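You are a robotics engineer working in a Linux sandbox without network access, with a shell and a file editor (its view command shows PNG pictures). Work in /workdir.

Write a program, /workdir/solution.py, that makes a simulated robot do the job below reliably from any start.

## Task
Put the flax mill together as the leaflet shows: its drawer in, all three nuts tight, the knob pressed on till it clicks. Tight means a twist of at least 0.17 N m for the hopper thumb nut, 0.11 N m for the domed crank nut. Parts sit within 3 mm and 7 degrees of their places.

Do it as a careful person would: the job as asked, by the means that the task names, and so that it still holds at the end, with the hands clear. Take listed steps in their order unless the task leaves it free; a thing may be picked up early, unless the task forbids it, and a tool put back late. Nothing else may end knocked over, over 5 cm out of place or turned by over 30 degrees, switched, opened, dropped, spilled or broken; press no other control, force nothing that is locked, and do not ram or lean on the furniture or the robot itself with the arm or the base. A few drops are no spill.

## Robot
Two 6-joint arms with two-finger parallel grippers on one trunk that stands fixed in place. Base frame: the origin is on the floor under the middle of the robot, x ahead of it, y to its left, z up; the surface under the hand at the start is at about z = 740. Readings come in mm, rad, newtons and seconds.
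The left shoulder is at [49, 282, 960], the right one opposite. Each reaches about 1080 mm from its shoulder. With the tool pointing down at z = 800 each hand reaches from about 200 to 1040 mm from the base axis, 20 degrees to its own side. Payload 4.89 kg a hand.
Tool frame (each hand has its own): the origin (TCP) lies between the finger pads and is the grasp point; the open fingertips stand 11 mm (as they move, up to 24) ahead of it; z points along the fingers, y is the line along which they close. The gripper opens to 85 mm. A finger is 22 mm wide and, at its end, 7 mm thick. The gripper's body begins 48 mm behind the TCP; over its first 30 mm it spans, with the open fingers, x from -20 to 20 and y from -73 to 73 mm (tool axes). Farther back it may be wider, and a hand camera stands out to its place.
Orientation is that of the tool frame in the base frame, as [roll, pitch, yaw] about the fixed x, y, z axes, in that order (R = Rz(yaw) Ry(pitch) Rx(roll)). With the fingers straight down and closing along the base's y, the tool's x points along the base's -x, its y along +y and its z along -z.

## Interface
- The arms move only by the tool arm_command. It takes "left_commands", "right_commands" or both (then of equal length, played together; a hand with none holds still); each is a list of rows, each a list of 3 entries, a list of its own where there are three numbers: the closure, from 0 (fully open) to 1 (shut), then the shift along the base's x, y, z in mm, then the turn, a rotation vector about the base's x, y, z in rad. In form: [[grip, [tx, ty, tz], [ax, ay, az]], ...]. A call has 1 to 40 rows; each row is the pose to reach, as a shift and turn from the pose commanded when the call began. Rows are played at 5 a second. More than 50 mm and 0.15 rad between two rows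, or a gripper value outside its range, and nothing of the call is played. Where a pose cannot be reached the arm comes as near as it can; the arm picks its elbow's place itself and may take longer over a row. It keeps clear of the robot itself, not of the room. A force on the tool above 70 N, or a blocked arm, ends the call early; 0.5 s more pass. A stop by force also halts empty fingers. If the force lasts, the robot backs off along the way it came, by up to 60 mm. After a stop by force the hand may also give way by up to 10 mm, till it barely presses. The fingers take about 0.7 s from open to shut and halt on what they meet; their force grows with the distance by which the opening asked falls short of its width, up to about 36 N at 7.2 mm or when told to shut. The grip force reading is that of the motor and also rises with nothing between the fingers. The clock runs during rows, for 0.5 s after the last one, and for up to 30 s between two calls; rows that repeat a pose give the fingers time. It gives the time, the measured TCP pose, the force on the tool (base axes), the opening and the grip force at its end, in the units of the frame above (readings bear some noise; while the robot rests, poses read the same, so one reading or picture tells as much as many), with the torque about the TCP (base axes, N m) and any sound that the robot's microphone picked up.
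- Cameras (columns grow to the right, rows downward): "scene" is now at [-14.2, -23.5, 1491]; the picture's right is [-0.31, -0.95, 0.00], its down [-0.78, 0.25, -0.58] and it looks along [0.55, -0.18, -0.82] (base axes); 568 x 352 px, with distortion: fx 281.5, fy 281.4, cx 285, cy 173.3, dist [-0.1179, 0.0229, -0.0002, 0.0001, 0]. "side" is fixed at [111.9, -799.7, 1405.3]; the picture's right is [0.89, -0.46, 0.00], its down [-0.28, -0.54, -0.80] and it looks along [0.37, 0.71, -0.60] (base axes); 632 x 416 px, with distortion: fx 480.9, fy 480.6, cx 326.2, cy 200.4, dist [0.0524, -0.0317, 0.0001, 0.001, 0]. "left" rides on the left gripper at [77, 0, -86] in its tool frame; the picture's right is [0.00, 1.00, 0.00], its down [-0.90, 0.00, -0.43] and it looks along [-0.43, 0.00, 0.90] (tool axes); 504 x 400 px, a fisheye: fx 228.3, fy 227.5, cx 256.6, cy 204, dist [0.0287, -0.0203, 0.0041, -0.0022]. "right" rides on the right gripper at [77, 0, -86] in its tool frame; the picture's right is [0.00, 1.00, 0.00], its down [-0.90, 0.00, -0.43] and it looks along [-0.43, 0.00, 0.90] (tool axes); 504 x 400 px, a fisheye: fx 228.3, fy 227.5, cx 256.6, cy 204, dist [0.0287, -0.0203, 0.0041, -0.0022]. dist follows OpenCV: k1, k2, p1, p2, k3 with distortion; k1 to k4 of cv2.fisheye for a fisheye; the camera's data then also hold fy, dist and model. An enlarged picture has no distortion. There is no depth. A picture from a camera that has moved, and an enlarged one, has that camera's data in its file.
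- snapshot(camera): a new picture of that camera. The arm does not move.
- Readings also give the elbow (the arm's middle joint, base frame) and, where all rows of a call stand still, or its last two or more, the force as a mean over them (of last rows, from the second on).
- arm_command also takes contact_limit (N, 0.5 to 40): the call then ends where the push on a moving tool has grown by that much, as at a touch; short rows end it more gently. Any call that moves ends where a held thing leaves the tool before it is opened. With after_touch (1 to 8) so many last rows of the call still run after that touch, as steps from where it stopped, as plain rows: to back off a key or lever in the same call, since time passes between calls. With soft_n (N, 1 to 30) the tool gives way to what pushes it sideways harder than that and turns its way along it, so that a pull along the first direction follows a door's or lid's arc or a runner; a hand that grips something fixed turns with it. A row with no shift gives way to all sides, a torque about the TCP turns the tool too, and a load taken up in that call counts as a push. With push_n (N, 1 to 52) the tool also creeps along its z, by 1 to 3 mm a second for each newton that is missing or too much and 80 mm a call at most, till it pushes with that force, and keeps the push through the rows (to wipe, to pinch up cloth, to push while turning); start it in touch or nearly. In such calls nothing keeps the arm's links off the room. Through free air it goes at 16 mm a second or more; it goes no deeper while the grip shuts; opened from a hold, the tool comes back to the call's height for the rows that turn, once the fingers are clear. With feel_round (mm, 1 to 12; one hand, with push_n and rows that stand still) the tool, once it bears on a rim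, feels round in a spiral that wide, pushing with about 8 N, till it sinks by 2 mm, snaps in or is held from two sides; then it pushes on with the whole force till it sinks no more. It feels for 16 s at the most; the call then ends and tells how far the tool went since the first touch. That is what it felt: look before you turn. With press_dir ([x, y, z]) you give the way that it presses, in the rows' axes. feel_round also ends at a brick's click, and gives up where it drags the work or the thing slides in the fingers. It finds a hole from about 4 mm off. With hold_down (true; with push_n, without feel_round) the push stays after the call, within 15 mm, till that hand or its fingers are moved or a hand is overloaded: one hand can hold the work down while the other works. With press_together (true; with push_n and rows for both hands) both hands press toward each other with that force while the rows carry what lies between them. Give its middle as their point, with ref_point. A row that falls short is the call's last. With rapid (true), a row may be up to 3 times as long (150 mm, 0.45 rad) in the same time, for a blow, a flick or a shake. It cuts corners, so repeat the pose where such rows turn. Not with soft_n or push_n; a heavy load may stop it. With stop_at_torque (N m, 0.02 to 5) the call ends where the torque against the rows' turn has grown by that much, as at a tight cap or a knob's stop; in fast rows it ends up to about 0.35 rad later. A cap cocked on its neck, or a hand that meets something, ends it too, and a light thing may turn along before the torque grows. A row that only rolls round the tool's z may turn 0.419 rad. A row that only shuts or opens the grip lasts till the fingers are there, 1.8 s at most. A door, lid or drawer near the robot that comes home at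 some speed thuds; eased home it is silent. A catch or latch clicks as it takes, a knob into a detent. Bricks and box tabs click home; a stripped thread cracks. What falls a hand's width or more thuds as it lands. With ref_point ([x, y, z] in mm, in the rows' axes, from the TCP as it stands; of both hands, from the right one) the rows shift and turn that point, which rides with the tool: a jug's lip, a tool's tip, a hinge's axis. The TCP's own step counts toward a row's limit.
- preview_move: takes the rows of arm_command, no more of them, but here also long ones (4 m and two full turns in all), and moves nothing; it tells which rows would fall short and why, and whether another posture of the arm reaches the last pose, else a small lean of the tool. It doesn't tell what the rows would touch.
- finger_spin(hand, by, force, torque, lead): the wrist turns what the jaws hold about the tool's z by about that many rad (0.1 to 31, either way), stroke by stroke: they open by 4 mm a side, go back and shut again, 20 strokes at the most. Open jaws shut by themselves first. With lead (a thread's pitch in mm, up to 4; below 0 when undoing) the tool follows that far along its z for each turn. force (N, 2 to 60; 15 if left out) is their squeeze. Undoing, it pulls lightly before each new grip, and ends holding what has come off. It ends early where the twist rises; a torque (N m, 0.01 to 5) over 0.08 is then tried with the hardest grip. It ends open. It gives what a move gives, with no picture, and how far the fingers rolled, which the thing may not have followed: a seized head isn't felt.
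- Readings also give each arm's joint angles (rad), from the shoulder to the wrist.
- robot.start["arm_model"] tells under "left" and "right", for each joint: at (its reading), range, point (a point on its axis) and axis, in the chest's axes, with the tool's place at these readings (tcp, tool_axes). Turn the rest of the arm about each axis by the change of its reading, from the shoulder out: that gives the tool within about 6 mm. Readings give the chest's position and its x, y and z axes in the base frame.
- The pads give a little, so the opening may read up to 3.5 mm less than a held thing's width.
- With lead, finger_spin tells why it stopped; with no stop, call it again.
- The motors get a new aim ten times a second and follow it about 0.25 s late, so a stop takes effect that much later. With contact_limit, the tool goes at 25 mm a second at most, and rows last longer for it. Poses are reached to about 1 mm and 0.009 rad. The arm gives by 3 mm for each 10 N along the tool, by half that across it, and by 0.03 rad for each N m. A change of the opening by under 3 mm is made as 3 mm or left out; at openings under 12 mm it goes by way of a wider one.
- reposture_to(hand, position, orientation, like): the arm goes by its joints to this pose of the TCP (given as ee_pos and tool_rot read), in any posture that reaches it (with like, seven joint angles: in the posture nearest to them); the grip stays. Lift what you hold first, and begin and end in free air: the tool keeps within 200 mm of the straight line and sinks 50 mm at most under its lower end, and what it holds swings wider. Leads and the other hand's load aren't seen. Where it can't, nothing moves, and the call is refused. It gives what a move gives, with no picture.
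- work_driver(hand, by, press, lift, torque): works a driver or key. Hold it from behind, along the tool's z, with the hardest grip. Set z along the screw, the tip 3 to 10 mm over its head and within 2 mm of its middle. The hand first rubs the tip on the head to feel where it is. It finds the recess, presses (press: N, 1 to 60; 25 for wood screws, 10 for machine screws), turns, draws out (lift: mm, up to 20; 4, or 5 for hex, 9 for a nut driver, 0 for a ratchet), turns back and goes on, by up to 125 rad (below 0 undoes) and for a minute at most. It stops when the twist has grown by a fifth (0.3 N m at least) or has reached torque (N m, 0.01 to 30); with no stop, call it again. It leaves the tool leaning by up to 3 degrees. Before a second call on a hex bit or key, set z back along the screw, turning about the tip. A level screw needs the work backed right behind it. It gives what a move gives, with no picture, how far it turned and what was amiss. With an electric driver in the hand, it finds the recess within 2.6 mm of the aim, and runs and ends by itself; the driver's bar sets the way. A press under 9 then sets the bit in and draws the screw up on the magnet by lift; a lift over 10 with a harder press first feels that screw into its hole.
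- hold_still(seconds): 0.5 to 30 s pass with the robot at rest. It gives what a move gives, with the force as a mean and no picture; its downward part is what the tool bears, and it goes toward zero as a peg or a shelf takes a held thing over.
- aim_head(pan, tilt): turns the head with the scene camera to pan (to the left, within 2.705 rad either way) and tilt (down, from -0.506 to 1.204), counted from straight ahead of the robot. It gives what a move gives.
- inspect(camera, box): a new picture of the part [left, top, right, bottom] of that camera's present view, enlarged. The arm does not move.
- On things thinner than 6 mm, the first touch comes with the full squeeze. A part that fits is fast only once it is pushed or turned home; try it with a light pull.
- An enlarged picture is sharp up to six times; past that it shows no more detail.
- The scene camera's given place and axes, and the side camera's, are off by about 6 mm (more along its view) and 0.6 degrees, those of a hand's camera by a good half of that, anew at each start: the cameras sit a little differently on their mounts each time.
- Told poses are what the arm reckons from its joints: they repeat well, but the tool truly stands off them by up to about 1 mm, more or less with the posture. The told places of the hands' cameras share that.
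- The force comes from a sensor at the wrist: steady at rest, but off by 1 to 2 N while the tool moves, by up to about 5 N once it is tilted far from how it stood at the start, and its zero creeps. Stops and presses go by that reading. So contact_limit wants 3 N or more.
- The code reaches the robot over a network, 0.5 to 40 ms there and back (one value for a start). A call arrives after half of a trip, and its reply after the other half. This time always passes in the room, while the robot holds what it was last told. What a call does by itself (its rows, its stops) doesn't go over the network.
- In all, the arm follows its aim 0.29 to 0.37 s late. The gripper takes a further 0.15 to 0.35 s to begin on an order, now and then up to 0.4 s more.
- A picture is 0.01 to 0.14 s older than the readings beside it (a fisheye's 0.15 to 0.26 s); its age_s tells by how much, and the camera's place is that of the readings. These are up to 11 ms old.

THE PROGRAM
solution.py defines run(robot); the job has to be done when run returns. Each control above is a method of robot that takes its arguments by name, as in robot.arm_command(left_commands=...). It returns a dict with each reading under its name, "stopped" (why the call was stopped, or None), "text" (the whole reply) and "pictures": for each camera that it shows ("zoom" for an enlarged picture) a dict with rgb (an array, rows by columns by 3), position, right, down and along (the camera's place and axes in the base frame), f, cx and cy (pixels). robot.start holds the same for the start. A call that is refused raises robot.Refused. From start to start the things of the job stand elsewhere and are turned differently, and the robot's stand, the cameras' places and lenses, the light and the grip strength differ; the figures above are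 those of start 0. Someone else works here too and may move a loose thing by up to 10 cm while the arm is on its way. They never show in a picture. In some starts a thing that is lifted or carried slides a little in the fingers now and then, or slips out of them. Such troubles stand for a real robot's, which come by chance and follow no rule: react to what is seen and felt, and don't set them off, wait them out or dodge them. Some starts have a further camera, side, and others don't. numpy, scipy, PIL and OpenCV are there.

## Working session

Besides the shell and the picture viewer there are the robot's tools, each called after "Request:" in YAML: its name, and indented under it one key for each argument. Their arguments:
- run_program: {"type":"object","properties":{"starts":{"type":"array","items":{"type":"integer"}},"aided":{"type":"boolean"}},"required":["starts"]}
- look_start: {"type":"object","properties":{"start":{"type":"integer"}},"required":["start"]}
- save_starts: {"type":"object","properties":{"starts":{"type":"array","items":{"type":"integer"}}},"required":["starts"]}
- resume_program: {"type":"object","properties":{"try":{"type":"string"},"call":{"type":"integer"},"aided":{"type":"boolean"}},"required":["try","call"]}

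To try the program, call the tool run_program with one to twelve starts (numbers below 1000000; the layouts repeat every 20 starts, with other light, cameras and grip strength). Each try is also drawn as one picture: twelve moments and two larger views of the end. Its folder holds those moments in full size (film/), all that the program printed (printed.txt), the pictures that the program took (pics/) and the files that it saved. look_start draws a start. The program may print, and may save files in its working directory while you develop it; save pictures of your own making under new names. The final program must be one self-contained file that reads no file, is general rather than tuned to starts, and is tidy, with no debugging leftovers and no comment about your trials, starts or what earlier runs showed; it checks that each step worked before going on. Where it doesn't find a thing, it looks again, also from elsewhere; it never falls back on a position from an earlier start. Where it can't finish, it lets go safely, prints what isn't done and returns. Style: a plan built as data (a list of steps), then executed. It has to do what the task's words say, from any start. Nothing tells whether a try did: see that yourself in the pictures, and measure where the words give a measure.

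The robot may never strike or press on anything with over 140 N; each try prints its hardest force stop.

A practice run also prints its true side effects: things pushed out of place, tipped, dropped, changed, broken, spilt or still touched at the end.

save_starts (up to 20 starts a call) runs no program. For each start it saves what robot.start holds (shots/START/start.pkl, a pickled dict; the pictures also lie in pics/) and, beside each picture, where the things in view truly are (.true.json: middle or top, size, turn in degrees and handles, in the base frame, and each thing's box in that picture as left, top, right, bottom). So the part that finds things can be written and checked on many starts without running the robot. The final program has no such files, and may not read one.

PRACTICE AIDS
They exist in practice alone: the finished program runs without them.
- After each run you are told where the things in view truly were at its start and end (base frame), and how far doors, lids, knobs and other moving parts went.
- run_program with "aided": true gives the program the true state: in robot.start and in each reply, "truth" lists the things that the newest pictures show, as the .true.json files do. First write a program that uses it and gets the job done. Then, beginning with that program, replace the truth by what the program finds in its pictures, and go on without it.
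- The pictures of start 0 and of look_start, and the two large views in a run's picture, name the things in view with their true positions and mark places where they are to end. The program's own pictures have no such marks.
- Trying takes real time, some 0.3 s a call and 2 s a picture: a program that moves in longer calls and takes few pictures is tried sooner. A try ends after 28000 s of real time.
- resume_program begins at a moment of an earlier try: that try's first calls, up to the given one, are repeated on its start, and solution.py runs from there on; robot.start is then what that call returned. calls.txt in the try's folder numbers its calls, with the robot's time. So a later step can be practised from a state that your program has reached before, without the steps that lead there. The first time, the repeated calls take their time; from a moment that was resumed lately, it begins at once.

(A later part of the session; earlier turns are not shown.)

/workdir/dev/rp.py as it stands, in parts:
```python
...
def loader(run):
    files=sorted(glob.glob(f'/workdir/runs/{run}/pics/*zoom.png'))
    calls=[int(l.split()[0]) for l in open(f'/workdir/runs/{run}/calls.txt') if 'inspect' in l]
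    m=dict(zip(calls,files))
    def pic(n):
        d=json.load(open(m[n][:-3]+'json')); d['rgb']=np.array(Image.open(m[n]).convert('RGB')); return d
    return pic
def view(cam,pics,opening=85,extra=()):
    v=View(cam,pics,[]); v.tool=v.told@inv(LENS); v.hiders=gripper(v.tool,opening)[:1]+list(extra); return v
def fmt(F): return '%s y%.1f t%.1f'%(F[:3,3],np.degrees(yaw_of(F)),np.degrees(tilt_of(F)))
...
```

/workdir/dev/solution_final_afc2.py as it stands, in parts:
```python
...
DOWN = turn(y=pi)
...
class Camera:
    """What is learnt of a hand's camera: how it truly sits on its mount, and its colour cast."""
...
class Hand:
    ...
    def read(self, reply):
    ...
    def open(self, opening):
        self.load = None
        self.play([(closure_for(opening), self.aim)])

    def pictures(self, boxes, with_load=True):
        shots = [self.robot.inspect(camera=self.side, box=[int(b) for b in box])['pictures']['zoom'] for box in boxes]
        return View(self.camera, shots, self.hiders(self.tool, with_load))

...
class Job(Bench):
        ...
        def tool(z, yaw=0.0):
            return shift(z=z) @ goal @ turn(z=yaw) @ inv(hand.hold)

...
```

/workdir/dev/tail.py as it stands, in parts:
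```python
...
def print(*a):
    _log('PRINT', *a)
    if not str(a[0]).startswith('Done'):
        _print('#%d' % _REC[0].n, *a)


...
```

Request:
run_program:
  starts: [1081,1086,1087,1050,1051,1052,1053,1054,1055,1056,1057,1058]

```text
start 1081: the program ran to its end; ended at 1160 s after 688 calls; force stops 0; side effects: none; picture: runs/060_start1081/film.png
truly, at the start (base frame, mm): mill body middle [515.0, 80.0, 789.0], turned -29.0 degrees; burr ring middle [670.0, 185.0, 751.0], turned -139.0 degrees; burr spindle middle [336.0, 88.0, 792.0], turned -121.0 degrees; mill hopper middle [617.0, 332.0, 766.0], turned -65.0 degrees; flanged bush middle [668.0, -143.0, 751.0], turned -117.0 degrees; hopper cover middle [380.0, -94.0, 744.0], turned 114.0 degrees; spacer collar middle [526.0, -264.0, 745.0], turned -103.0 degrees; mill crank middle [549.0, -68.0, 752.0], turned 175.0 degrees; meal drawer middle [439.0, 302.0, 761.0], turned 94.0 degrees; hopper thumb nut middle [674.0, -29.0, 747.0], turned -19.0 degrees; hopper thumb nut middle [664.0, -97.0, 747.0], turned 57.0 degrees; domed crank nut middle [463.0, -85.0, 749.0], turned -130.0 degrees; crank knob middle [480.0, -143.0, 756.0], turned 58.0 degrees; leaflet middle [842.0, 40.0, 873.0], turned -88.0 degrees
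truly, at the end (base frame, mm): mill body middle [516.0, 81.0, 789.0], turned -29.0 degrees; burr ring middle [516.0, 81.0, 819.0], turned 150.0 degrees; burr spindle middle [516.0, 82.0, 860.0], turned 63.0 degrees; mill hopper middle [516.0, 82.0, 846.0], turned -29.0 degrees; flanged bush middle [516.0, 82.0, 871.0], turned -111.0 degrees; hopper cover middle [516.0, 82.0, 876.0], turned -140.0 degrees; spacer collar middle [517.0, 82.0, 888.0], turned -81.0 degrees; mill crank middle [550.0, 66.0, 903.0], turned -26.0 degrees; meal drawer middle [506.0, 64.0, 773.0], turned -29.0 degrees; hopper thumb nut middle [573.0, 50.0, 833.0], turned -57.0 degrees; hopper thumb nut middle [458.0, 113.0, 833.0], turned -19.0 degrees; domed crank nut middle [518.0, 82.0, 911.0], turned -69.0 degrees; crank knob middle [583.0, 50.0, 913.0], turned 79.0 degrees; orange ring cup middle [390.0, -770.0, 754.0], turned -90.0 degrees; pink ring cup middle [495.0, -770.0, 754.0], turned -90.0 degrees
Done: find the parts.
Done: start the drawer in its slot.
Done: push the drawer home.
Done: seat the burr ring.
Done: stand the spindle in the ring.
Done: put the hopper on.
Done: start the first thumb nut.
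Done: tighten the first thumb nut.
Done: start the second thumb nut.
Done: tighten the second thumb nut.
Done: put the flanged bush in.
Done: put the cover on.
Done: put the spacer collar on.
Trying to put the crank on: the crank has left the fingers.
Trying to put the crank on: the crank has left the fingers.
Done: put the crank on.
Done: start the domed nut.
Done: tighten the domed nut.
Done: set the knob on its pin.
Done: swing the crank to where the leaflet shows it.
Done: press the knob till it clicks.
Done: level the crank.
Done: take the hands away.

start 1086: the program ran to its end; ended at 386 s after 313 calls; force stops 0; side effects: mill spindle is still touched; picture: runs/060_start1086/film.png
truly, at the start (base frame, mm): mill body middle [539.0, -86.0, 789.0], turned 11.0 degrees; burr ring middle [313.0, -123.0, 751.0], turned 76.0 degrees; burr spindle middle [397.0, -164.0, 792.0], turned -65.0 degrees; mill hopper middle [633.0, 191.0, 766.0], turned -97.0 degrees; flanged bush middle [403.0, -86.0, 751.0], turned 132.0 degrees; hopper cover middle [544.0, -340.0, 744.0], turned 157.0 degrees; spacer collar middle [407.0, -224.0, 745.0], turned -70.0 degrees; mill crank middle [689.0, -294.0, 752.0], turned -64.0 degrees; meal drawer middle [380.0, 320.0, 761.0], turned 105.0 degrees; hopper thumb nut middle [282.0, -194.0, 747.0], turned -24.0 degrees; hopper thumb nut middle [488.0, -438.0, 747.0], turned -144.0 degrees; domed crank nut middle [431.0, -305.0, 749.0], turned -124.0 degrees; crank knob middle [343.0, -56.0, 756.0], turned -155.0 degrees; leaflet middle [812.0, 5.0, 873.0], turned -88.0 degrees
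truly, at the end (base frame, mm): mill body middle [539.0, -86.0, 789.0], turned 11.0 degrees; burr ring middle [539.0, -86.0, 819.0], turned 9.0 degrees; burr spindle middle [394.0, -500.0, 1080.0], turned -172.0 degrees; mill hopper middle [633.0, 191.0, 766.0], turned -97.0 degrees; flanged bush middle [403.0, -86.0, 751.0], turned 132.0 degrees; hopper cover middle [544.0, -340.0, 744.0], turned 157.0 degrees; spacer collar middle [407.0, -224.0, 745.0], turned -70.0 degrees; mill crank middle [689.0, -294.0, 752.0], turned -64.0 degrees; meal drawer middle [542.0, -106.0, 773.0], turned 11.0 degrees; hopper thumb nut middle [282.0, -194.0, 747.0], turned -24.0 degrees; hopper thumb nut middle [488.0, -438.0, 747.0], turned -144.0 degrees; domed crank nut middle [431.0, -305.0, 749.0], turned -124.0 degrees; crank knob middle [337.0, -54.0, 756.0], turned -157.0 degrees
Done: find the parts.
Done: start the drawer in its slot.
Done: push the drawer home.
Done: seat the burr ring.
Trying to stand the spindle in the ring: the spindle has left the fingers.
Trying to stand the spindle in the ring: the way is out of the right arm's reach.
Trying to stand the spindle in the ring: the way is out of the right arm's reach.
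Trying to stand the spindle in the ring: the way is out of the right arm's reach.
Trying to stand the spindle in the ring: the way is out of the right arm's reach.
Trying to stand the spindle in the ring: the way is out of the right arm's reach.
Trying to stand the spindle in the ring: the way is out of the right arm's reach.
Trying to stand the spindle in the ring: the way is out of the right arm's reach.
Trying to stand the spindle in the ring: the way is out of the right arm's reach.
Not done: stand the spindle in the ring; put the hopper on; start the first thumb nut; tighten the first thumb nut; start the second thumb nut; tighten the second thumb nut; put the flanged bush in; put the cover on; put the spacer collar on; put the crank on; start the domed nut; tighten the domed nut; set the knob on its pin; swing the crank to where the leaflet shows it; press the knob till it clicks; level the crank; take the hands away.

start 1087: the program ran to its end; ended at 1094 s after 661 calls; force stops 0; side effects: none; picture: runs/060_start1087/film.png
truly, at the start (base frame, mm): mill body middle [514.0, -50.0, 789.0], turned 95.0 degrees; burr ring middle [260.0, 188.0, 751.0], turned 162.0 degrees; burr spindle middle [369.0, 38.0, 792.0], turned -159.0 degrees; mill hopper middle [425.0, 181.0, 766.0], turned -99.0 degrees; flanged bush middle [363.0, -255.0, 751.0], turned -13.0 degrees; hopper cover middle [451.0, -302.0, 744.0], turned 7.0 degrees; spacer collar middle [254.0, -192.0, 745.0], turned 88.0 degrees; mill crank middle [548.0, 210.0, 752.0], turned -48.0 degrees; meal drawer middle [274.0, 366.0, 761.0], turned -175.0 degrees; hopper thumb nut middle [371.0, -151.0, 747.0], turned -29.0 degrees; hopper thumb nut middle [520.0, 137.0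, 747.0], turned -15.0 degrees; domed crank nut middle [477.0, -176.0, 749.0], turned 35.0 degrees; crank knob middle [344.0, -17.0, 756.0], turned -156.0 degrees; leaflet middle [743.0, 63.0, 873.0], turned -91.0 degrees
truly, at the end (base frame, mm): mill body middle [441.0, -57.0, 789.0], turned 95.0 degrees; burr ring middle [441.0, -57.0, 819.0], turned -85.0 degrees; burr spindle middle [441.0, -56.0, 860.0], turned -177.0 degrees; mill hopper middle [442.0, -57.0, 846.0], turned -85.0 degrees; flanged bush middle [441.0, -56.0, 871.0], turned 7.0 degrees; hopper cover middle [442.0, -57.0, 876.0], turned 56.0 degrees; spacer collar middle [441.0, -56.0, 888.0], turned 97.0 degrees; mill crank middle [439.0, -19.0, 903.0], turned 93.0 degrees; meal drawer middle [462.0, -55.0, 773.0], turned 95.0 degrees; hopper thumb nut middle [447.0, -123.0, 833.0], turned 54.0 degrees; hopper thumb nut middle [435.0, 9.0, 833.0], turned -63.0 degrees; domed crank nut middle [441.0, -55.0, 911.0], turned 94.0 degrees; crank knob middle [437.0, 18.0, 913.0], turned -148.0 degrees
Done: find the parts.
Trying to start the drawer in its slot: the drawer has left the fingers.
Done: start the drawer in its slot.
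Done: push the drawer home.
Done: seat the burr ring.
Done: stand the spindle in the ring.
Done: put the hopper on.
Done: start the first thumb nut.
Done: tighten the first thumb nut.
Done: start the second thumb nut.
Done: tighten the second thumb nut.
Done: put the flanged bush in.
Done: put the cover on.
Done: put the spacer collar on.
Done: put the crank on.
Done: start the domed nut.
Done: tighten the domed nut.
Done: set the knob on its pin.
Done: swing the crank to where the leaflet shows it.
Done: press the knob till it clicks.
Done: level the crank.
Done: take the hands away.

start 1050: the program ran to its end; ended at 923 s after 557 calls; force stops 0; side effects: none; picture: runs/060_start1050/film.png
truly, at the start (base frame, mm): mill body middle [550.0, -42.0, 789.0], turned 39.0 degrees; burr ring middle [378.0, -29.0, 751.0], turned 179.0 degrees; burr spindle middle [389.0, 116.0, 792.0], turned 170.0 degrees; mill hopper middle [577.0, 218.0, 766.0], turned -77.0 degrees; flanged bush middle [664.0, -208.0, 751.0], turned 61.0 degrees; hopper cover middle [350.0, -114.0, 744.0], turned 0.0 degrees; spacer collar middle [453.0, -236.0, 745.0], turned 159.0 degrees; mill crank middle [328.0, 37.0, 752.0], turned -165.0 degrees; meal drawer middle [446.0, 294.0, 761.0], turned 105.0 degrees; hopper thumb nut middle [551.0, 89.0, 747.0], turned -162.0 degrees; hopper thumb nut middle [614.0, -171.0, 747.0], turned 169.0 degrees; domed crank nut middle [542.0, -232.0, 749.0], turned 1.0 degrees; crank knob middle [290.0, -44.0, 756.0], turned 37.0 degrees; leaflet middle [807.0, -120.0, 873.0], turned -93.0 degrees
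truly, at the end (base frame, mm): mill body middle [549.0, -42.0, 789.0], turned 40.0 degrees; burr ring middle [549.0, -41.0, 819.0], turned -140.0 degrees; burr spindle middle [550.0, -42.0, 860.0], turned 37.0 degrees; mill hopper middle [549.0, -42.0, 846.0], turned -140.0 degrees; flanged bush middle [549.0, -42.0, 872.0], turned 78.0 degrees; hopper cover middle [549.0, -42.0, 876.0], turned -5.0 degrees; spacer collar middle [550.0, -41.0, 888.0], turned 168.0 degrees; mill crank middle [579.0, -19.0, 903.0], turned 37.0 degrees; meal drawer middle [562.0, -57.0, 773.0], turned 40.0 degrees; hopper thumb nut middle [498.0, -84.0, 833.0], turned 152.0 degrees; hopper thumb nut middle [600.0, 0.0, 833.0], turned 124.0 degrees; domed crank nut middle [550.0, -41.0, 911.0], turned 74.0 degrees; crank knob middle [608.0, 4.0, 913.0], turned 63.0 degrees
Done: find the parts.
Done: start the drawer in its slot.
Done: push the drawer home.
Done: seat the burr ring.
Done: stand the spindle in the ring.
Done: put the hopper on.
Done: start the first thumb nut.
Done: tighten the first thumb nut.
Done: start the second thumb nut.
Done: tighten the second thumb nut.
Done: put the flanged bush in.
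Done: put the cover on.
Done: put the spacer collar on.
Done: put the crank on.
Done: start the domed nut.
Done: tighten the domed nut.
Done: set the knob on its pin.
Done: swing the crank to where the leaflet shows it.
Done: press the knob till it clicks.
Done: level the crank.
Done: take the hands away.

start 1051: the program ran to its end; ended at 889 s after 515 calls; force stops 0; side effects: none; picture: runs/060_start1051/film.png
truly, at the start (base frame, mm): mill body middle [589.0, 89.0, 789.0], turned 76.0 degrees; burr ring middle [506.0, -81.0, 751.0], turned -93.0 degrees; burr spindle middle [695.0, 12.0, 792.0], turned 123.0 degrees; mill hopper middle [703.0, 349.0, 766.0], turned -137.0 degrees; flanged bush middle [705.0, -84.0, 751.0], turned 92.0 degrees; hopper cover middle [481.0, -188.0, 744.0], turned -154.0 degrees; spacer collar middle [646.0, 214.0, 745.0], turned 19.0 degrees; mill crank middle [741.0, -307.0, 752.0], turned -68.0 degrees; meal drawer middle [464.0, 267.0, 761.0], turned 15.0 degrees; hopper thumb nut middle [442.0, -85.0, 747.0], turned -153.0 degrees; hopper thumb nut middle [447.0, 74.0, 747.0], turned 22.0 degrees; domed crank nut middle [584.0, -231.0, 749.0], turned 174.0 degrees; crank knob middle [415.0, -318.0, 756.0], turned 116.0 degrees
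truly, at the end (base frame, mm): mill body middle [588.0, 89.0, 789.0], turned 76.0 degrees; burr ring middle [588.0, 90.0, 819.0], turned -103.0 degrees; burr spindle middle [588.0, 90.0, 861.0], turned 75.0 degrees; mill hopper middle [588.0, 89.0, 846.0], turned -104.0 degrees; flanged bush middle [588.0, 90.0, 872.0], turned 111.0 degrees; hopper cover middle [588.0, 90.0, 876.0], turned -138.0 degrees; spacer collar middle [588.0, 91.0, 888.0], turned -4.0 degrees; mill crank middle [597.0, 127.0, 902.0], turned 75.0 degrees; meal drawer middle [607.0, 85.0, 773.0], turned 76.0 degrees; hopper thumb nut middle [604.0, 153.0, 833.0], turned 140.0 degrees; hopper thumb nut middle [572.0, 25.0, 833.0], turned -66.0 degrees; domed crank nut middle [588.0, 91.0, 911.0], turned -78.0 degrees; crank knob middle [606.0, 162.0, 912.0], turned 167.0 degrees
Done: find the parts.
Done: start the drawer in its slot.
Done: push the drawer home.
Done: seat the burr ring.
Done: stand the spindle in the ring.
Done: put the hopper on.
Done: start the first thumb nut.
Done: tighten the first thumb nut.
Done: start the second thumb nut.
Done: tighten the second thumb nut.
Done: put the flanged bush in.
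Done: put the cover on.
Done: put the spacer collar on.
Done: put the crank on.
Done: start the domed nut.
Done: tighten the domed nut.
Done: set the knob on its pin.
Done: swing the crank to where the leaflet shows it.
Done: press the knob till it clicks.
Done: level the crank.
Done: take the hands away.

start 1052: the program ran to its end; ended at 941 s after 547 calls; force stops 0; side effects: none; picture: runs/060_start1052/film.png
truly, at the start (base frame, mm): mill body middle [474.0, 55.0, 789.0], turned -161.0 degrees; burr ring middle [365.0, 201.0, 751.0], turned 148.0 degrees; burr spindle middle [336.0, 17.0, 792.0], turned 132.0 degrees; mill hopper middle [552.0, 264.0, 766.0], turned -94.0 degrees; flanged bush middle [632.0, -54.0, 751.0], turned 4.0 degrees; hopper cover middle [608.0, -240.0, 744.0], turned 99.0 degrees; spacer collar middle [422.0, -75.0, 745.0], turned 82.0 degrees; mill crank middle [565.0, -110.0, 752.0], turned -24.0 degrees; meal drawer middle [405.0, 342.0, 761.0], turned 62.0 degrees; hopper thumb nut middle [518.0, -212.0, 747.0], turned -110.0 degrees; hopper thumb nut middle [342.0, 105.0, 747.0], turned 134.0 degrees; domed crank nut middle [318.0, -45.0, 749.0], turned -173.0 degrees; crank knob middle [424.0, -256.0, 756.0], turned -102.0 degrees; leaflet middle [804.0, 34.0, 873.0], turned -92.0 degrees
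truly, at the end (base frame, mm): mill body middle [474.0, 56.0, 789.0], turned -160.0 degrees; burr ring middle [473.0, 56.0, 819.0], turned -161.0 degrees; burr spindle middle [474.0, 56.0, 860.0], turned 109.0 degrees; mill hopper middle [474.0, 56.0, 846.0], turned -160.0 degrees; flanged bush middle [474.0, 55.0, 871.0], turned 23.0 degrees; hopper cover middle [474.0, 55.0, 876.0], turned 119.0 degrees; spacer collar middle [474.0, 55.0, 888.0], turned 102.0 degrees; mill crank middle [440.0, 43.0, 903.0], turned -161.0 degrees; meal drawer middle [467.0, 74.0, 773.0], turned -160.0 degrees; hopper thumb nut middle [411.0, 33.0, 833.0], turned -99.0 degrees; hopper thumb nut middle [536.0, 78.0, 833.0], turned -36.0 degrees; domed crank nut middle [474.0, 55.0, 911.0], turned -137.0 degrees; crank knob middle [405.0, 32.0, 914.0], turned -73.0 degrees
Done: find the parts.
Done: start the drawer in its slot.
Done: push the drawer home.
Done: seat the burr ring.
Done: stand the spindle in the ring.
Done: put the hopper on.
Done: start the first thumb nut.
Done: tighten the first thumb nut.
Done: start the second thumb nut.
Done: tighten the second thumb nut.
Done: put the flanged bush in.
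Done: put the cover on.
Done: put the spacer collar on.
Done: put the crank on.
Done: start the domed nut.
Done: tighten the domed nut.
Done: set the knob on its pin.
Done: swing the crank to where the leaflet shows it.
Done: press the knob till it clicks.
Done: level the crank.
Done: take the hands away.

start 1053: the program ran to its end; ended at 1092 s after 628 calls; force stops 0; side effects: none; picture: runs/060_start1053/film.png
truly, at the start (base frame, mm): mill body middle [566.0, 18.0, 789.0], turned -169.0 degrees; burr ring middle [420.0, 149.0, 751.0], turned 86.0 degrees; burr spindle middle [447.0, 260.0, 792.0], turned -66.0 degrees; mill hopper middle [551.0, 273.0, 766.0], turned -106.0 degrees; flanged bush middle [337.0, 153.0, 751.0], turned -91.0 degrees; hopper cover middle [406.0, -49.0, 744.0], turned -15.0 degrees; spacer collar middle [508.0, 157.0, 745.0], turned -153.0 degrees; mill crank middle [690.0, -156.0, 752.0], turned 83.0 degrees; meal drawer middle [591.0, 499.0, 761.0], turned 125.0 degrees; hopper thumb nut middle [400.0, -263.0, 747.0], turned -95.0 degrees; hopper thumb nut middle [585.0, 137.0, 747.0], turned 22.0 degrees; domed crank nut middle [445.0, -191.0, 749.0], turned -53.0 degrees; crank knob middle [520.0, -213.0, 756.0], turned 92.0 degrees; leaflet middle [809.0, 157.0, 873.0], turned -96.0 degrees
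truly, at the end (base frame, mm): mill body middle [566.0, 19.0, 789.0], turned -168.0 degrees; burr ring middle [566.0, 19.0, 819.0], turned 11.0 degrees; burr spindle middle [565.0, 19.0, 861.0], turned -78.0 degrees; mill hopper middle [566.0, 19.0, 846.0], turned -168.0 degrees; flanged bush middle [566.0, 19.0, 872.0], turned -93.0 degrees; hopper cover middle [566.0, 19.0, 876.0], turned -20.0 degrees; spacer collar middle [565.0, 19.0, 888.0], turned -107.0 degrees; mill crank middle [529.0, 11.0, 902.0], turned -168.0 degrees; meal drawer middle [562.0, 39.0, 773.0], turned -168.0 degrees; hopper thumb nut middle [501.0, 6.0, 833.0], turned -95.0 degrees; hopper thumb nut middle [631.0, 33.0, 833.0], turned -67.0 degrees; domed crank nut middle [564.0, 18.0, 911.0], turned 158.0 degrees; crank knob middle [493.0, 4.0, 912.0], turned 122.0 degrees; orange ring cup middle [390.0, -770.0, 754.0], turned -90.0 degrees; pink ring cup middle [495.0, -770.0, 754.0], turned -90.0 degrees
Done: find the parts.
Trying to start the drawer in its slot: the fingers did not close on the hopper.
Done: start the drawer in its slot.
Done: push the drawer home.
Done: seat the burr ring.
Done: stand the spindle in the ring.
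Done: put the hopper on.
Done: start the first thumb nut.
Done: tighten the first thumb nut.
Done: start the second thumb nut.
Done: tighten the second thumb nut.
Done: put the flanged bush in.
Done: put the cover on.
Done: put the spacer collar on.
Done: put the crank on.
Done: start the domed nut.
Done: tighten the domed nut.
Done: set the knob on its pin.
Done: swing the crank to where the leaflet shows it.
Done: press the knob till it clicks.
Done: level the crank.
Done: take the hands away.

start 1054: the program ran to its end; ended at 802 s after 473 calls; force stops 0; side effects: none; picture: runs/060_start1054/film.png
truly, at the start (base frame, mm): mill body middle [420.0, 66.0, 789.0], turned 9.0 degrees; burr ring middle [349.0, 183.0, 751.0], turned 70.0 degrees; burr spindle middle [652.0, 65.0, 792.0], turned 1.0 degrees; mill hopper middle [541.0, 310.0, 766.0], turned 64.0 degrees; flanged bush middle [570.0, -114.0, 751.0], turned 61.0 degrees; hopper cover middle [480.0, -151.0, 744.0], turned 98.0 degrees; spacer collar middle [552.0, 103.0, 745.0], turned -45.0 degrees; mill crank middle [355.0, -82.0, 752.0], turned -54.0 degrees; meal drawer middle [393.0, 310.0, 761.0], turned -12.0 degrees; hopper thumb nut middle [623.0, -65.0, 747.0], turned 91.0 degrees; hopper thumb nut middle [444.0, -215.0, 747.0], turned 62.0 degrees; domed crank nut middle [578.0, -8.0, 749.0], turned 144.0 degrees; crank knob middle [646.0, -118.0, 756.0], turned -142.0 degrees; leaflet middle [801.0, 64.0, 873.0], turned -89.0 degrees
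truly, at the end (base frame, mm): mill body middle [420.0, 66.0, 789.0], turned 9.0 degrees; burr ring middle [420.0, 66.0, 819.0], turned 8.0 degrees; burr spindle middle [421.0, 66.0, 860.0], turned 101.0 degrees; mill hopper middle [420.0, 67.0, 846.0], turned 9.0 degrees; flanged bush middle [421.0, 66.0, 872.0], turned 88.0 degrees; hopper cover middle [420.0, 66.0, 876.0], turned 122.0 degrees; spacer collar middle [421.0, 67.0, 888.0], turned -34.0 degrees; mill crank middle [458.0, 73.0, 903.0], turned 11.0 degrees; meal drawer middle [423.0, 46.0, 773.0], turned 9.0 degrees; hopper thumb nut middle [355.0, 55.0, 833.0], turned 71.0 degrees; hopper thumb nut middle [485.0, 76.0, 833.0], turned 76.0 degrees; domed crank nut middle [422.0, 67.0, 911.0], turned 33.0 degrees; crank knob middle [494.0, 80.0, 912.0], turned -114.0 degrees
Done: find the parts.
Done: start the drawer in its slot.
Done: push the drawer home.
Done: seat the burr ring.
Done: stand the spindle in the ring.
Done: put the hopper on.
Done: start the first thumb nut.
Done: tighten the first thumb nut.
Done: start the second thumb nut.
Done: tighten the second thumb nut.
Done: put the flanged bush in.
Done: put the cover on.
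Done: put the spacer collar on.
Done: put the crank on.
Done: start the domed nut.
Done: tighten the domed nut.
Done: set the knob on its pin.
Done: swing the crank to where the leaflet shows it.
Done: press the knob till it clicks.
Done: level the crank.
Done: take the hands away.

start 1055: the program ran to its end; ended at 1183 s after 710 calls; force stops 0; side effects: none; picture: runs/060_start1055/film.png
truly, at the start (base frame, mm): mill body middle [532.0, -62.0, 789.0], turned -34.0 degrees; burr ring middle [448.0, 84.0, 751.0], turned -175.0 degrees; burr spindle middle [445.0, -181.0, 792.0], turned -87.0 degrees; mill hopper middle [678.0, 261.0, 766.0], turned -121.0 degrees; flanged bush middle [385.0, -33.0, 751.0], turned 7.0 degrees; hopper cover middle [640.0, -214.0, 744.0], turned 89.0 degrees; spacer collar middle [587.0, 91.0, 745.0], turned 74.0 degrees; mill crank middle [419.0, -381.0, 752.0], turned 35.0 degrees; meal drawer middle [421.0, 242.0, 761.0], turned 62.0 degrees; hopper thumb nut middle [555.0, -403.0, 747.0], turned -41.0 degrees; hopper thumb nut middle [580.0, -191.0, 747.0], turned 159.0 degrees; domed crank nut middle [448.0, -272.0, 749.0], turned 95.0 degrees; crank knob middle [514.0, -286.0, 756.0], turned 85.0 degrees; leaflet middle [824.0, -167.0, 873.0], turned -92.0 degrees
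truly, at the end (base frame, mm): mill body middle [532.0, -62.0, 789.0], turned -33.0 degrees; burr ring middle [532.0, -62.0, 819.0], turned 147.0 degrees; burr spindle middle [532.0, -62.0, 860.0], turned 58.0 degrees; mill hopper middle [532.0, -62.0, 846.0], turned 147.0 degrees; flanged bush middle [532.0, -62.0, 871.0], turned 3.0 degrees; hopper cover middle [532.0, -62.0, 876.0], turned 102.0 degrees; spacer collar middle [532.0, -62.0, 888.0], turned 47.0 degrees; mill crank middle [564.0, -81.0, 903.0], turned -32.0 degrees; meal drawer middle [522.0, -79.0, 773.0], turned -33.0 degrees; hopper thumb nut middle [477.0, -26.0, 833.0], turned -71.0 degrees; hopper thumb nut middle [587.0, -98.0, 833.0], turned 174.0 degrees; domed crank nut middle [533.0, -62.0, 911.0], turned 106.0 degrees; crank knob middle [595.0, -101.0, 913.0], turned 110.0 degrees
Done: find the parts.
Done: start the drawer in its slot.
Done: push the drawer home.
Done: seat the burr ring.
Done: stand the spindle in the ring.
Done: put the hopper on.
Done: start the first thumb nut.
Done: tighten the first thumb nut.
Done: start the second thumb nut.
Done: tighten the second thumb nut.
Done: put the flanged bush in.
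Done: put the cover on.
Trying to put the spacer collar on: the collar has left the fingers.
Done: put the spacer collar on.
Trying to put the crank on: the crank has left the fingers.
Done: put the crank on.
Done: start the domed nut.
Done: tighten the domed nut.
Done: set the knob on its pin.
Done: swing the crank to where the leaflet shows it.
Done: press the knob till it clicks.
Done: level the crank.
Done: take the hands away.

start 1056: the program ran to its end; ended at 883 s after 517 calls; force stops 0; side effects: none; picture: runs/060_start1056/film.png
truly, at the start (base frame, mm): mill body middle [532.0, -128.0, 789.0], turned -74.0 degrees; burr ring middle [433.0, 194.0, 751.0], turned 148.0 degrees; burr spindle middle [561.0, 32.0, 792.0], turned -166.0 degrees; mill hopper middle [415.0, 350.0, 766.0], turned -170.0 degrees; flanged bush middle [644.0, -308.0, 751.0], turned 12.0 degrees; hopper cover middle [475.0, 49.0, 744.0], turned 96.0 degrees; spacer collar middle [572.0, 103.0, 745.0], turned -78.0 degrees; mill crank middle [674.0, -40.0, 752.0], turned -77.0 degrees; meal drawer middle [600.0, 272.0, 761.0], turned -161.0 degrees; hopper thumb nut middle [377.0, -97.0, 747.0], turned 100.0 degrees; hopper thumb nut middle [412.0, -318.0, 747.0], turned -67.0 degrees; domed crank nut middle [486.0, -333.0, 749.0], turned 177.0 degrees; crank knob middle [436.0, 125.0, 756.0], turned 172.0 degrees; leaflet middle [823.0, -53.0, 873.0], turned -86.0 degrees
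truly, at the end (base frame, mm): mill body middle [530.0, -128.0, 789.0], turned -74.0 degrees; burr ring middle [531.0, -129.0, 819.0], turned 106.0 degrees; burr spindle middle [530.0, -129.0, 860.0], turned 18.0 degrees; mill hopper middle [530.0, -129.0, 846.0], turned 106.0 degrees; flanged bush middle [530.0, -129.0, 872.0], turned 33.0 degrees; hopper cover middle [531.0, -129.0, 876.0], turned 82.0 degrees; spacer collar middle [531.0, -129.0, 888.0], turned -87.0 degrees; mill crank middle [541.0, -165.0, 903.0], turned -72.0 degrees; meal drawer middle [511.0, -133.0, 773.0], turned -74.0 degrees; hopper thumb nut middle [512.0, -65.0, 833.0], turned 179.0 degrees; hopper thumb nut middle [549.0, -192.0, 833.0], turned -32.0 degrees; domed crank nut middle [530.0, -130.0, 911.0], turned -128.0 degrees; crank knob middle [552.0, -200.0, 912.0], turned 158.0 degrees
Done: find the parts.
Done: start the drawer in its slot.
Done: push the drawer home.
Done: seat the burr ring.
Done: stand the spindle in the ring.
Done: put the hopper on.
Done: start the first thumb nut.
Done: tighten the first thumb nut.
Done: start the second thumb nut.
Done: tighten the second thumb nut.
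Done: put the flanged bush in.
Done: put the cover on.
Done: put the spacer collar on.
Done: put the crank on.
Done: start the domed nut.
Done: tighten the domed nut.
Done: set the knob on its pin.
Done: swing the crank to where the leaflet shows it.
Done: press the knob till it clicks.
Done: level the crank.
Done: take the hands away.

start 1057: the program ran to its end; ended at 906 s after 503 calls; force stops 0; side effects: none; picture: runs/060_start1057/film.png
truly, at the start (base frame, mm): mill body middle [578.0, -45.0, 789.0], turned 93.0 degrees; burr ring middle [717.0, 79.0, 751.0], turned -97.0 degrees; burr spindle middle [509.0, 71.0, 792.0], turned 104.0 degrees; mill hopper middle [643.0, 208.0, 766.0], turned -103.0 degrees; flanged bush middle [594.0, -358.0, 751.0], turned -138.0 degrees; hopper cover middle [568.0, -213.0, 744.0], turned -110.0 degrees; spacer collar middle [391.0, -26.0, 745.0], turned -120.0 degrees; mill crank middle [440.0, -2.0, 752.0], turned 95.0 degrees; meal drawer middle [401.0, 277.0, 761.0], turned 8.0 degrees; hopper thumb nut middle [555.0, 119.0, 747.0], turned -15.0 degrees; hopper thumb nut middle [403.0, -186.0, 747.0], turned -119.0 degrees; domed crank nut middle [401.0, -271.0, 749.0], turned 16.0 degrees; crank knob middle [474.0, -201.0, 756.0], turned 87.0 degrees; leaflet middle [866.0, 54.0, 873.0], turned -91.0 degrees
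truly, at the end (base frame, mm): mill body middle [571.0, -44.0, 789.0], turned 93.0 degrees; burr ring middle [571.0, -43.0, 819.0], turned -87.0 degrees; burr spindle middle [571.0, -43.0, 860.0], turned 93.0 degrees; mill hopper middle [570.0, -43.0, 846.0], turned -88.0 degrees; flanged bush middle [570.0, -43.0, 872.0], turned -108.0 degrees; hopper cover middle [570.0, -43.0, 876.0], turned -92.0 degrees; spacer collar middle [570.0, -43.0, 888.0], turned -138.0 degrees; mill crank middle [568.0, -6.0, 903.0], turned 93.0 degrees; meal drawer middle [590.0, -42.0, 773.0], turned 93.0 degrees; hopper thumb nut middle [574.0, -110.0, 833.0], turned 37.0 degrees; hopper thumb nut middle [567.0, 22.0, 833.0], turned 148.0 degrees; domed crank nut middle [570.0, -42.0, 911.0], turned 139.0 degrees; crank knob middle [566.0, 31.0, 913.0], turned 107.0 degrees
Done: find the parts.
Done: start the drawer in its slot.
Done: push the drawer home.
Done: seat the burr ring.
Done: stand the spindle in the ring.
Done: put the hopper on.
Done: start the first thumb nut.
Done: tighten the first thumb nut.
Done: start the second thumb nut.
Done: tighten the second thumb nut.
Done: put the flanged bush in.
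Done: put the cover on.
Done: put the spacer collar on.
Done: put the crank on.
Done: start the domed nut.
Done: tighten the domed nut.
Done: set the knob on its pin.
Done: swing the crank to where the leaflet shows it.
Done: press the knob till it clicks.
Done: level the crank.
Done: take the hands away.

start 1058: the program ran to its end; ended at 1635 s after 1075 calls; force stops 0; side effects: none; picture: runs/060_start1058/film.png
truly, at the start (base frame, mm): mill body middle [569.0, -17.0, 789.0], turned -45.0 degrees; burr ring middle [371.0, 73.0, 751.0], turned -45.0 degrees; burr spindle middle [485.0, 158.0, 792.0], turned 87.0 degrees; mill hopper middle [598.0, 287.0, 766.0], turned -129.0 degrees; flanged bush middle [521.0, -196.0, 751.0], turned -103.0 degrees; hopper cover middle [510.0, -374.0, 744.0], turned -25.0 degrees; spacer collar middle [389.0, -329.0, 745.0], turned 120.0 degrees; mill crank middle [535.0, -271.0, 752.0], turned -173.0 degrees; meal drawer middle [373.0, -79.0, 761.0], turned -122.0 degrees; hopper thumb nut middle [650.0, -389.0, 747.0], turned -76.0 degrees; hopper thumb nut middle [433.0, -390.0, 747.0], turned -50.0 degrees; domed crank nut middle [382.0, -193.0, 749.0], turned -95.0 degrees; crank knob middle [455.0, -274.0, 756.0], turned -111.0 degrees; leaflet middle [799.0, -128.0, 873.0], turned -96.0 degrees
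truly, at the end (base frame, mm): mill body middle [570.0, -17.0, 789.0], turned -46.0 degrees; burr ring middle [570.0, -16.0, 819.0], turned -44.0 degrees; burr spindle middle [570.0, -16.0, 860.0], turned -135.0 degrees; mill hopper middle [570.0, -16.0, 846.0], turned 135.0 degrees; flanged bush middle [570.0, -16.0, 871.0], turned -98.0 degrees; hopper cover middle [569.0, -16.0, 876.0], turned 14.0 degrees; spacer collar middle [570.0, -16.0, 888.0], turned 142.0 degrees; mill crank middle [597.0, -41.0, 903.0], turned -45.0 degrees; meal drawer middle [556.0, -31.0, 773.0], turned -46.0 degrees; hopper thumb nut middle [523.0, 31.0, 833.0], turned -116.0 degrees; hopper thumb nut middle [616.0, -64.0, 833.0], turned -29.0 degrees; domed crank nut middle [571.0, -16.0, 911.0], turned -115.0 degrees; crank knob middle [622.0, -67.0, 914.0], turned -81.0 degrees
Done: find the parts.
Done: start the drawer in its slot.
Done: push the drawer home.
Done: seat the burr ring.
Done: stand the spindle in the ring.
Done: put the hopper on.
Done: start the first thumb nut.
Done: tighten the first thumb nut.
Done: start the second thumb nut.
Done: tighten the second thumb nut.
Done: put the flanged bush in.
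Done: put the cover on.
Trying to put the spacer collar on: the collar has left the fingers.
Trying to put the spacer collar on: the collar is not where it was.
Trying to put the spacer collar on: the collar is not where it was.
Trying to put the spacer collar on: the collar is not where it was.
Trying to put the spacer collar on: the collar is not where it was.
Trying to put the spacer collar on: the collar is not where it was.
Trying to put the spacer collar on: the collar is not where it was.
Done: put the spacer collar on.
Done: put the crank on.
Trying to start the domed nut: there is no room for the fingers at the domed nut.
Done: start the domed nut.
Done: tighten the domed nut.
Done: set the knob on its pin.
Done: swing the crank to where the leaflet shows it.
Done: press the knob till it clicks.
Done: level the crank.
Done: take the hands away.
```

```bash
cd /workdir; python3 - <<'EOF'
exec(open('/workdir/dev/rp.py').read())
from PIL import ImageDraw
run='060_start1086'
pic=loader(run)
L=[l.split() for l in open(f'runs/{run}/calls.txt')]
print(' '.join('%s%s%s'%(l[0],l[3][0].upper(),'@'+l[1] if l[3][0]=='a' else '') for l in L[135:]))
calls=[int(l[0]) for l in L if l[3]=='inspect']
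ids=[c for c in calls if c>135 and c-1 not in calls and c+1 not in calls]
W=260; im=Image.new('RGB',(W*6,W*((len(ids)+5)//6)))
for k,i in enumerate(ids):
    v=view(Camera(),[pic(i)]); print(i,fmt(v.tool@DOWN))
    p=Image.fromarray(v.pictures[0]['rgb']).resize((W,W)); ImageDraw.Draw(p).text((5,5),str(i),fill=(255,0,0)); im.paste(p,(k%6*W,k//6*W))
im.save('dev/m_a.png')
EOF
```

```text
136P 137A@178.6 138P 139A@179.4 140P 141A@180.3 142P 143A@183.3 144P 145A@186.6 146I 147I 148I 149I 150I 151I 152I 153I 154P 155A@189.3 156P 157A@191.8 158I 159I 160I 161I 162I 163I 164I 165I 166P 167A@224.7 168P 169A@227.2 170I 171P 172A@231.6 173I 174P 175A@233.1 176I 177P 178A@237.3 179I 180P 181A@242.4 182I 183P 184A@247.4 185I 186P 187A@259.6 188P 189A@261.4 190P 191A@265.6 192P 193A@268.8 194A@270.0 195A@270.8 196P 197P 198A@278.3 199P 200P 201A@279.2 202P 203A@280.1 204P 205A@284.6 206P 207A@285.5 208P 209A@288.2 210P 211P 212A@291.1 213P 214P 215A@292.0 216P 217A@292.9 218P 219A@297.4 220P 221A@298.3 222P 223A@301.0 224P 225P 226A@303.9 227P 228P 229A@304.8 230P 231A@305.7 232P 233A@310.3 234P 235A@311.1 236P 237A@313.8 238P 239P 240A@316.7 241P 242P 243A@317.6 244P 245A@318.5 246P 247A@323.1 248P 249A@323.9 250P 251A@326.8 252P 253P 254A@329.7 255P 256P 257A@330.6 258P 259A@331.5 260P 261A@336.1 262P 263A@336.9 264P 265A@339.6 266P 267P 268A@342.6 269P 270P 271A@343.4 272P 273A@344.3 274P 275A@348.9 276P 277A@349.8 278P 279A@352.4 280P 281P 282A@355.4 283P 284P 285A@356.3 286P 287A@357.1 288P 289A@361.7 290P 291A@362.6 292P 293A@365.2 294P 295P 296A@368.2 297P 298P 299A@369.1 300P 301A@369.9 302P 303A@374.5 304P 305A@375.4 306P 307A@378.0 308P 309P 310A@381.0 311P 312P 313A@386.5
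170 [537.66 -87.06 898.72] y29.9 t0.1
173 [537.46 -86.31 899.04] y150.0 t0.2
176 [537.49 -86.37 899.04] y150.0 t0.2
179 [537.55 -86.28 898.54] y30.1 t0.2
182 [ 374.43 -108.48  898.47] y59.9 t0.1
185 [ 374.68 -108.67  898.89] y-90.0 t0.4
```

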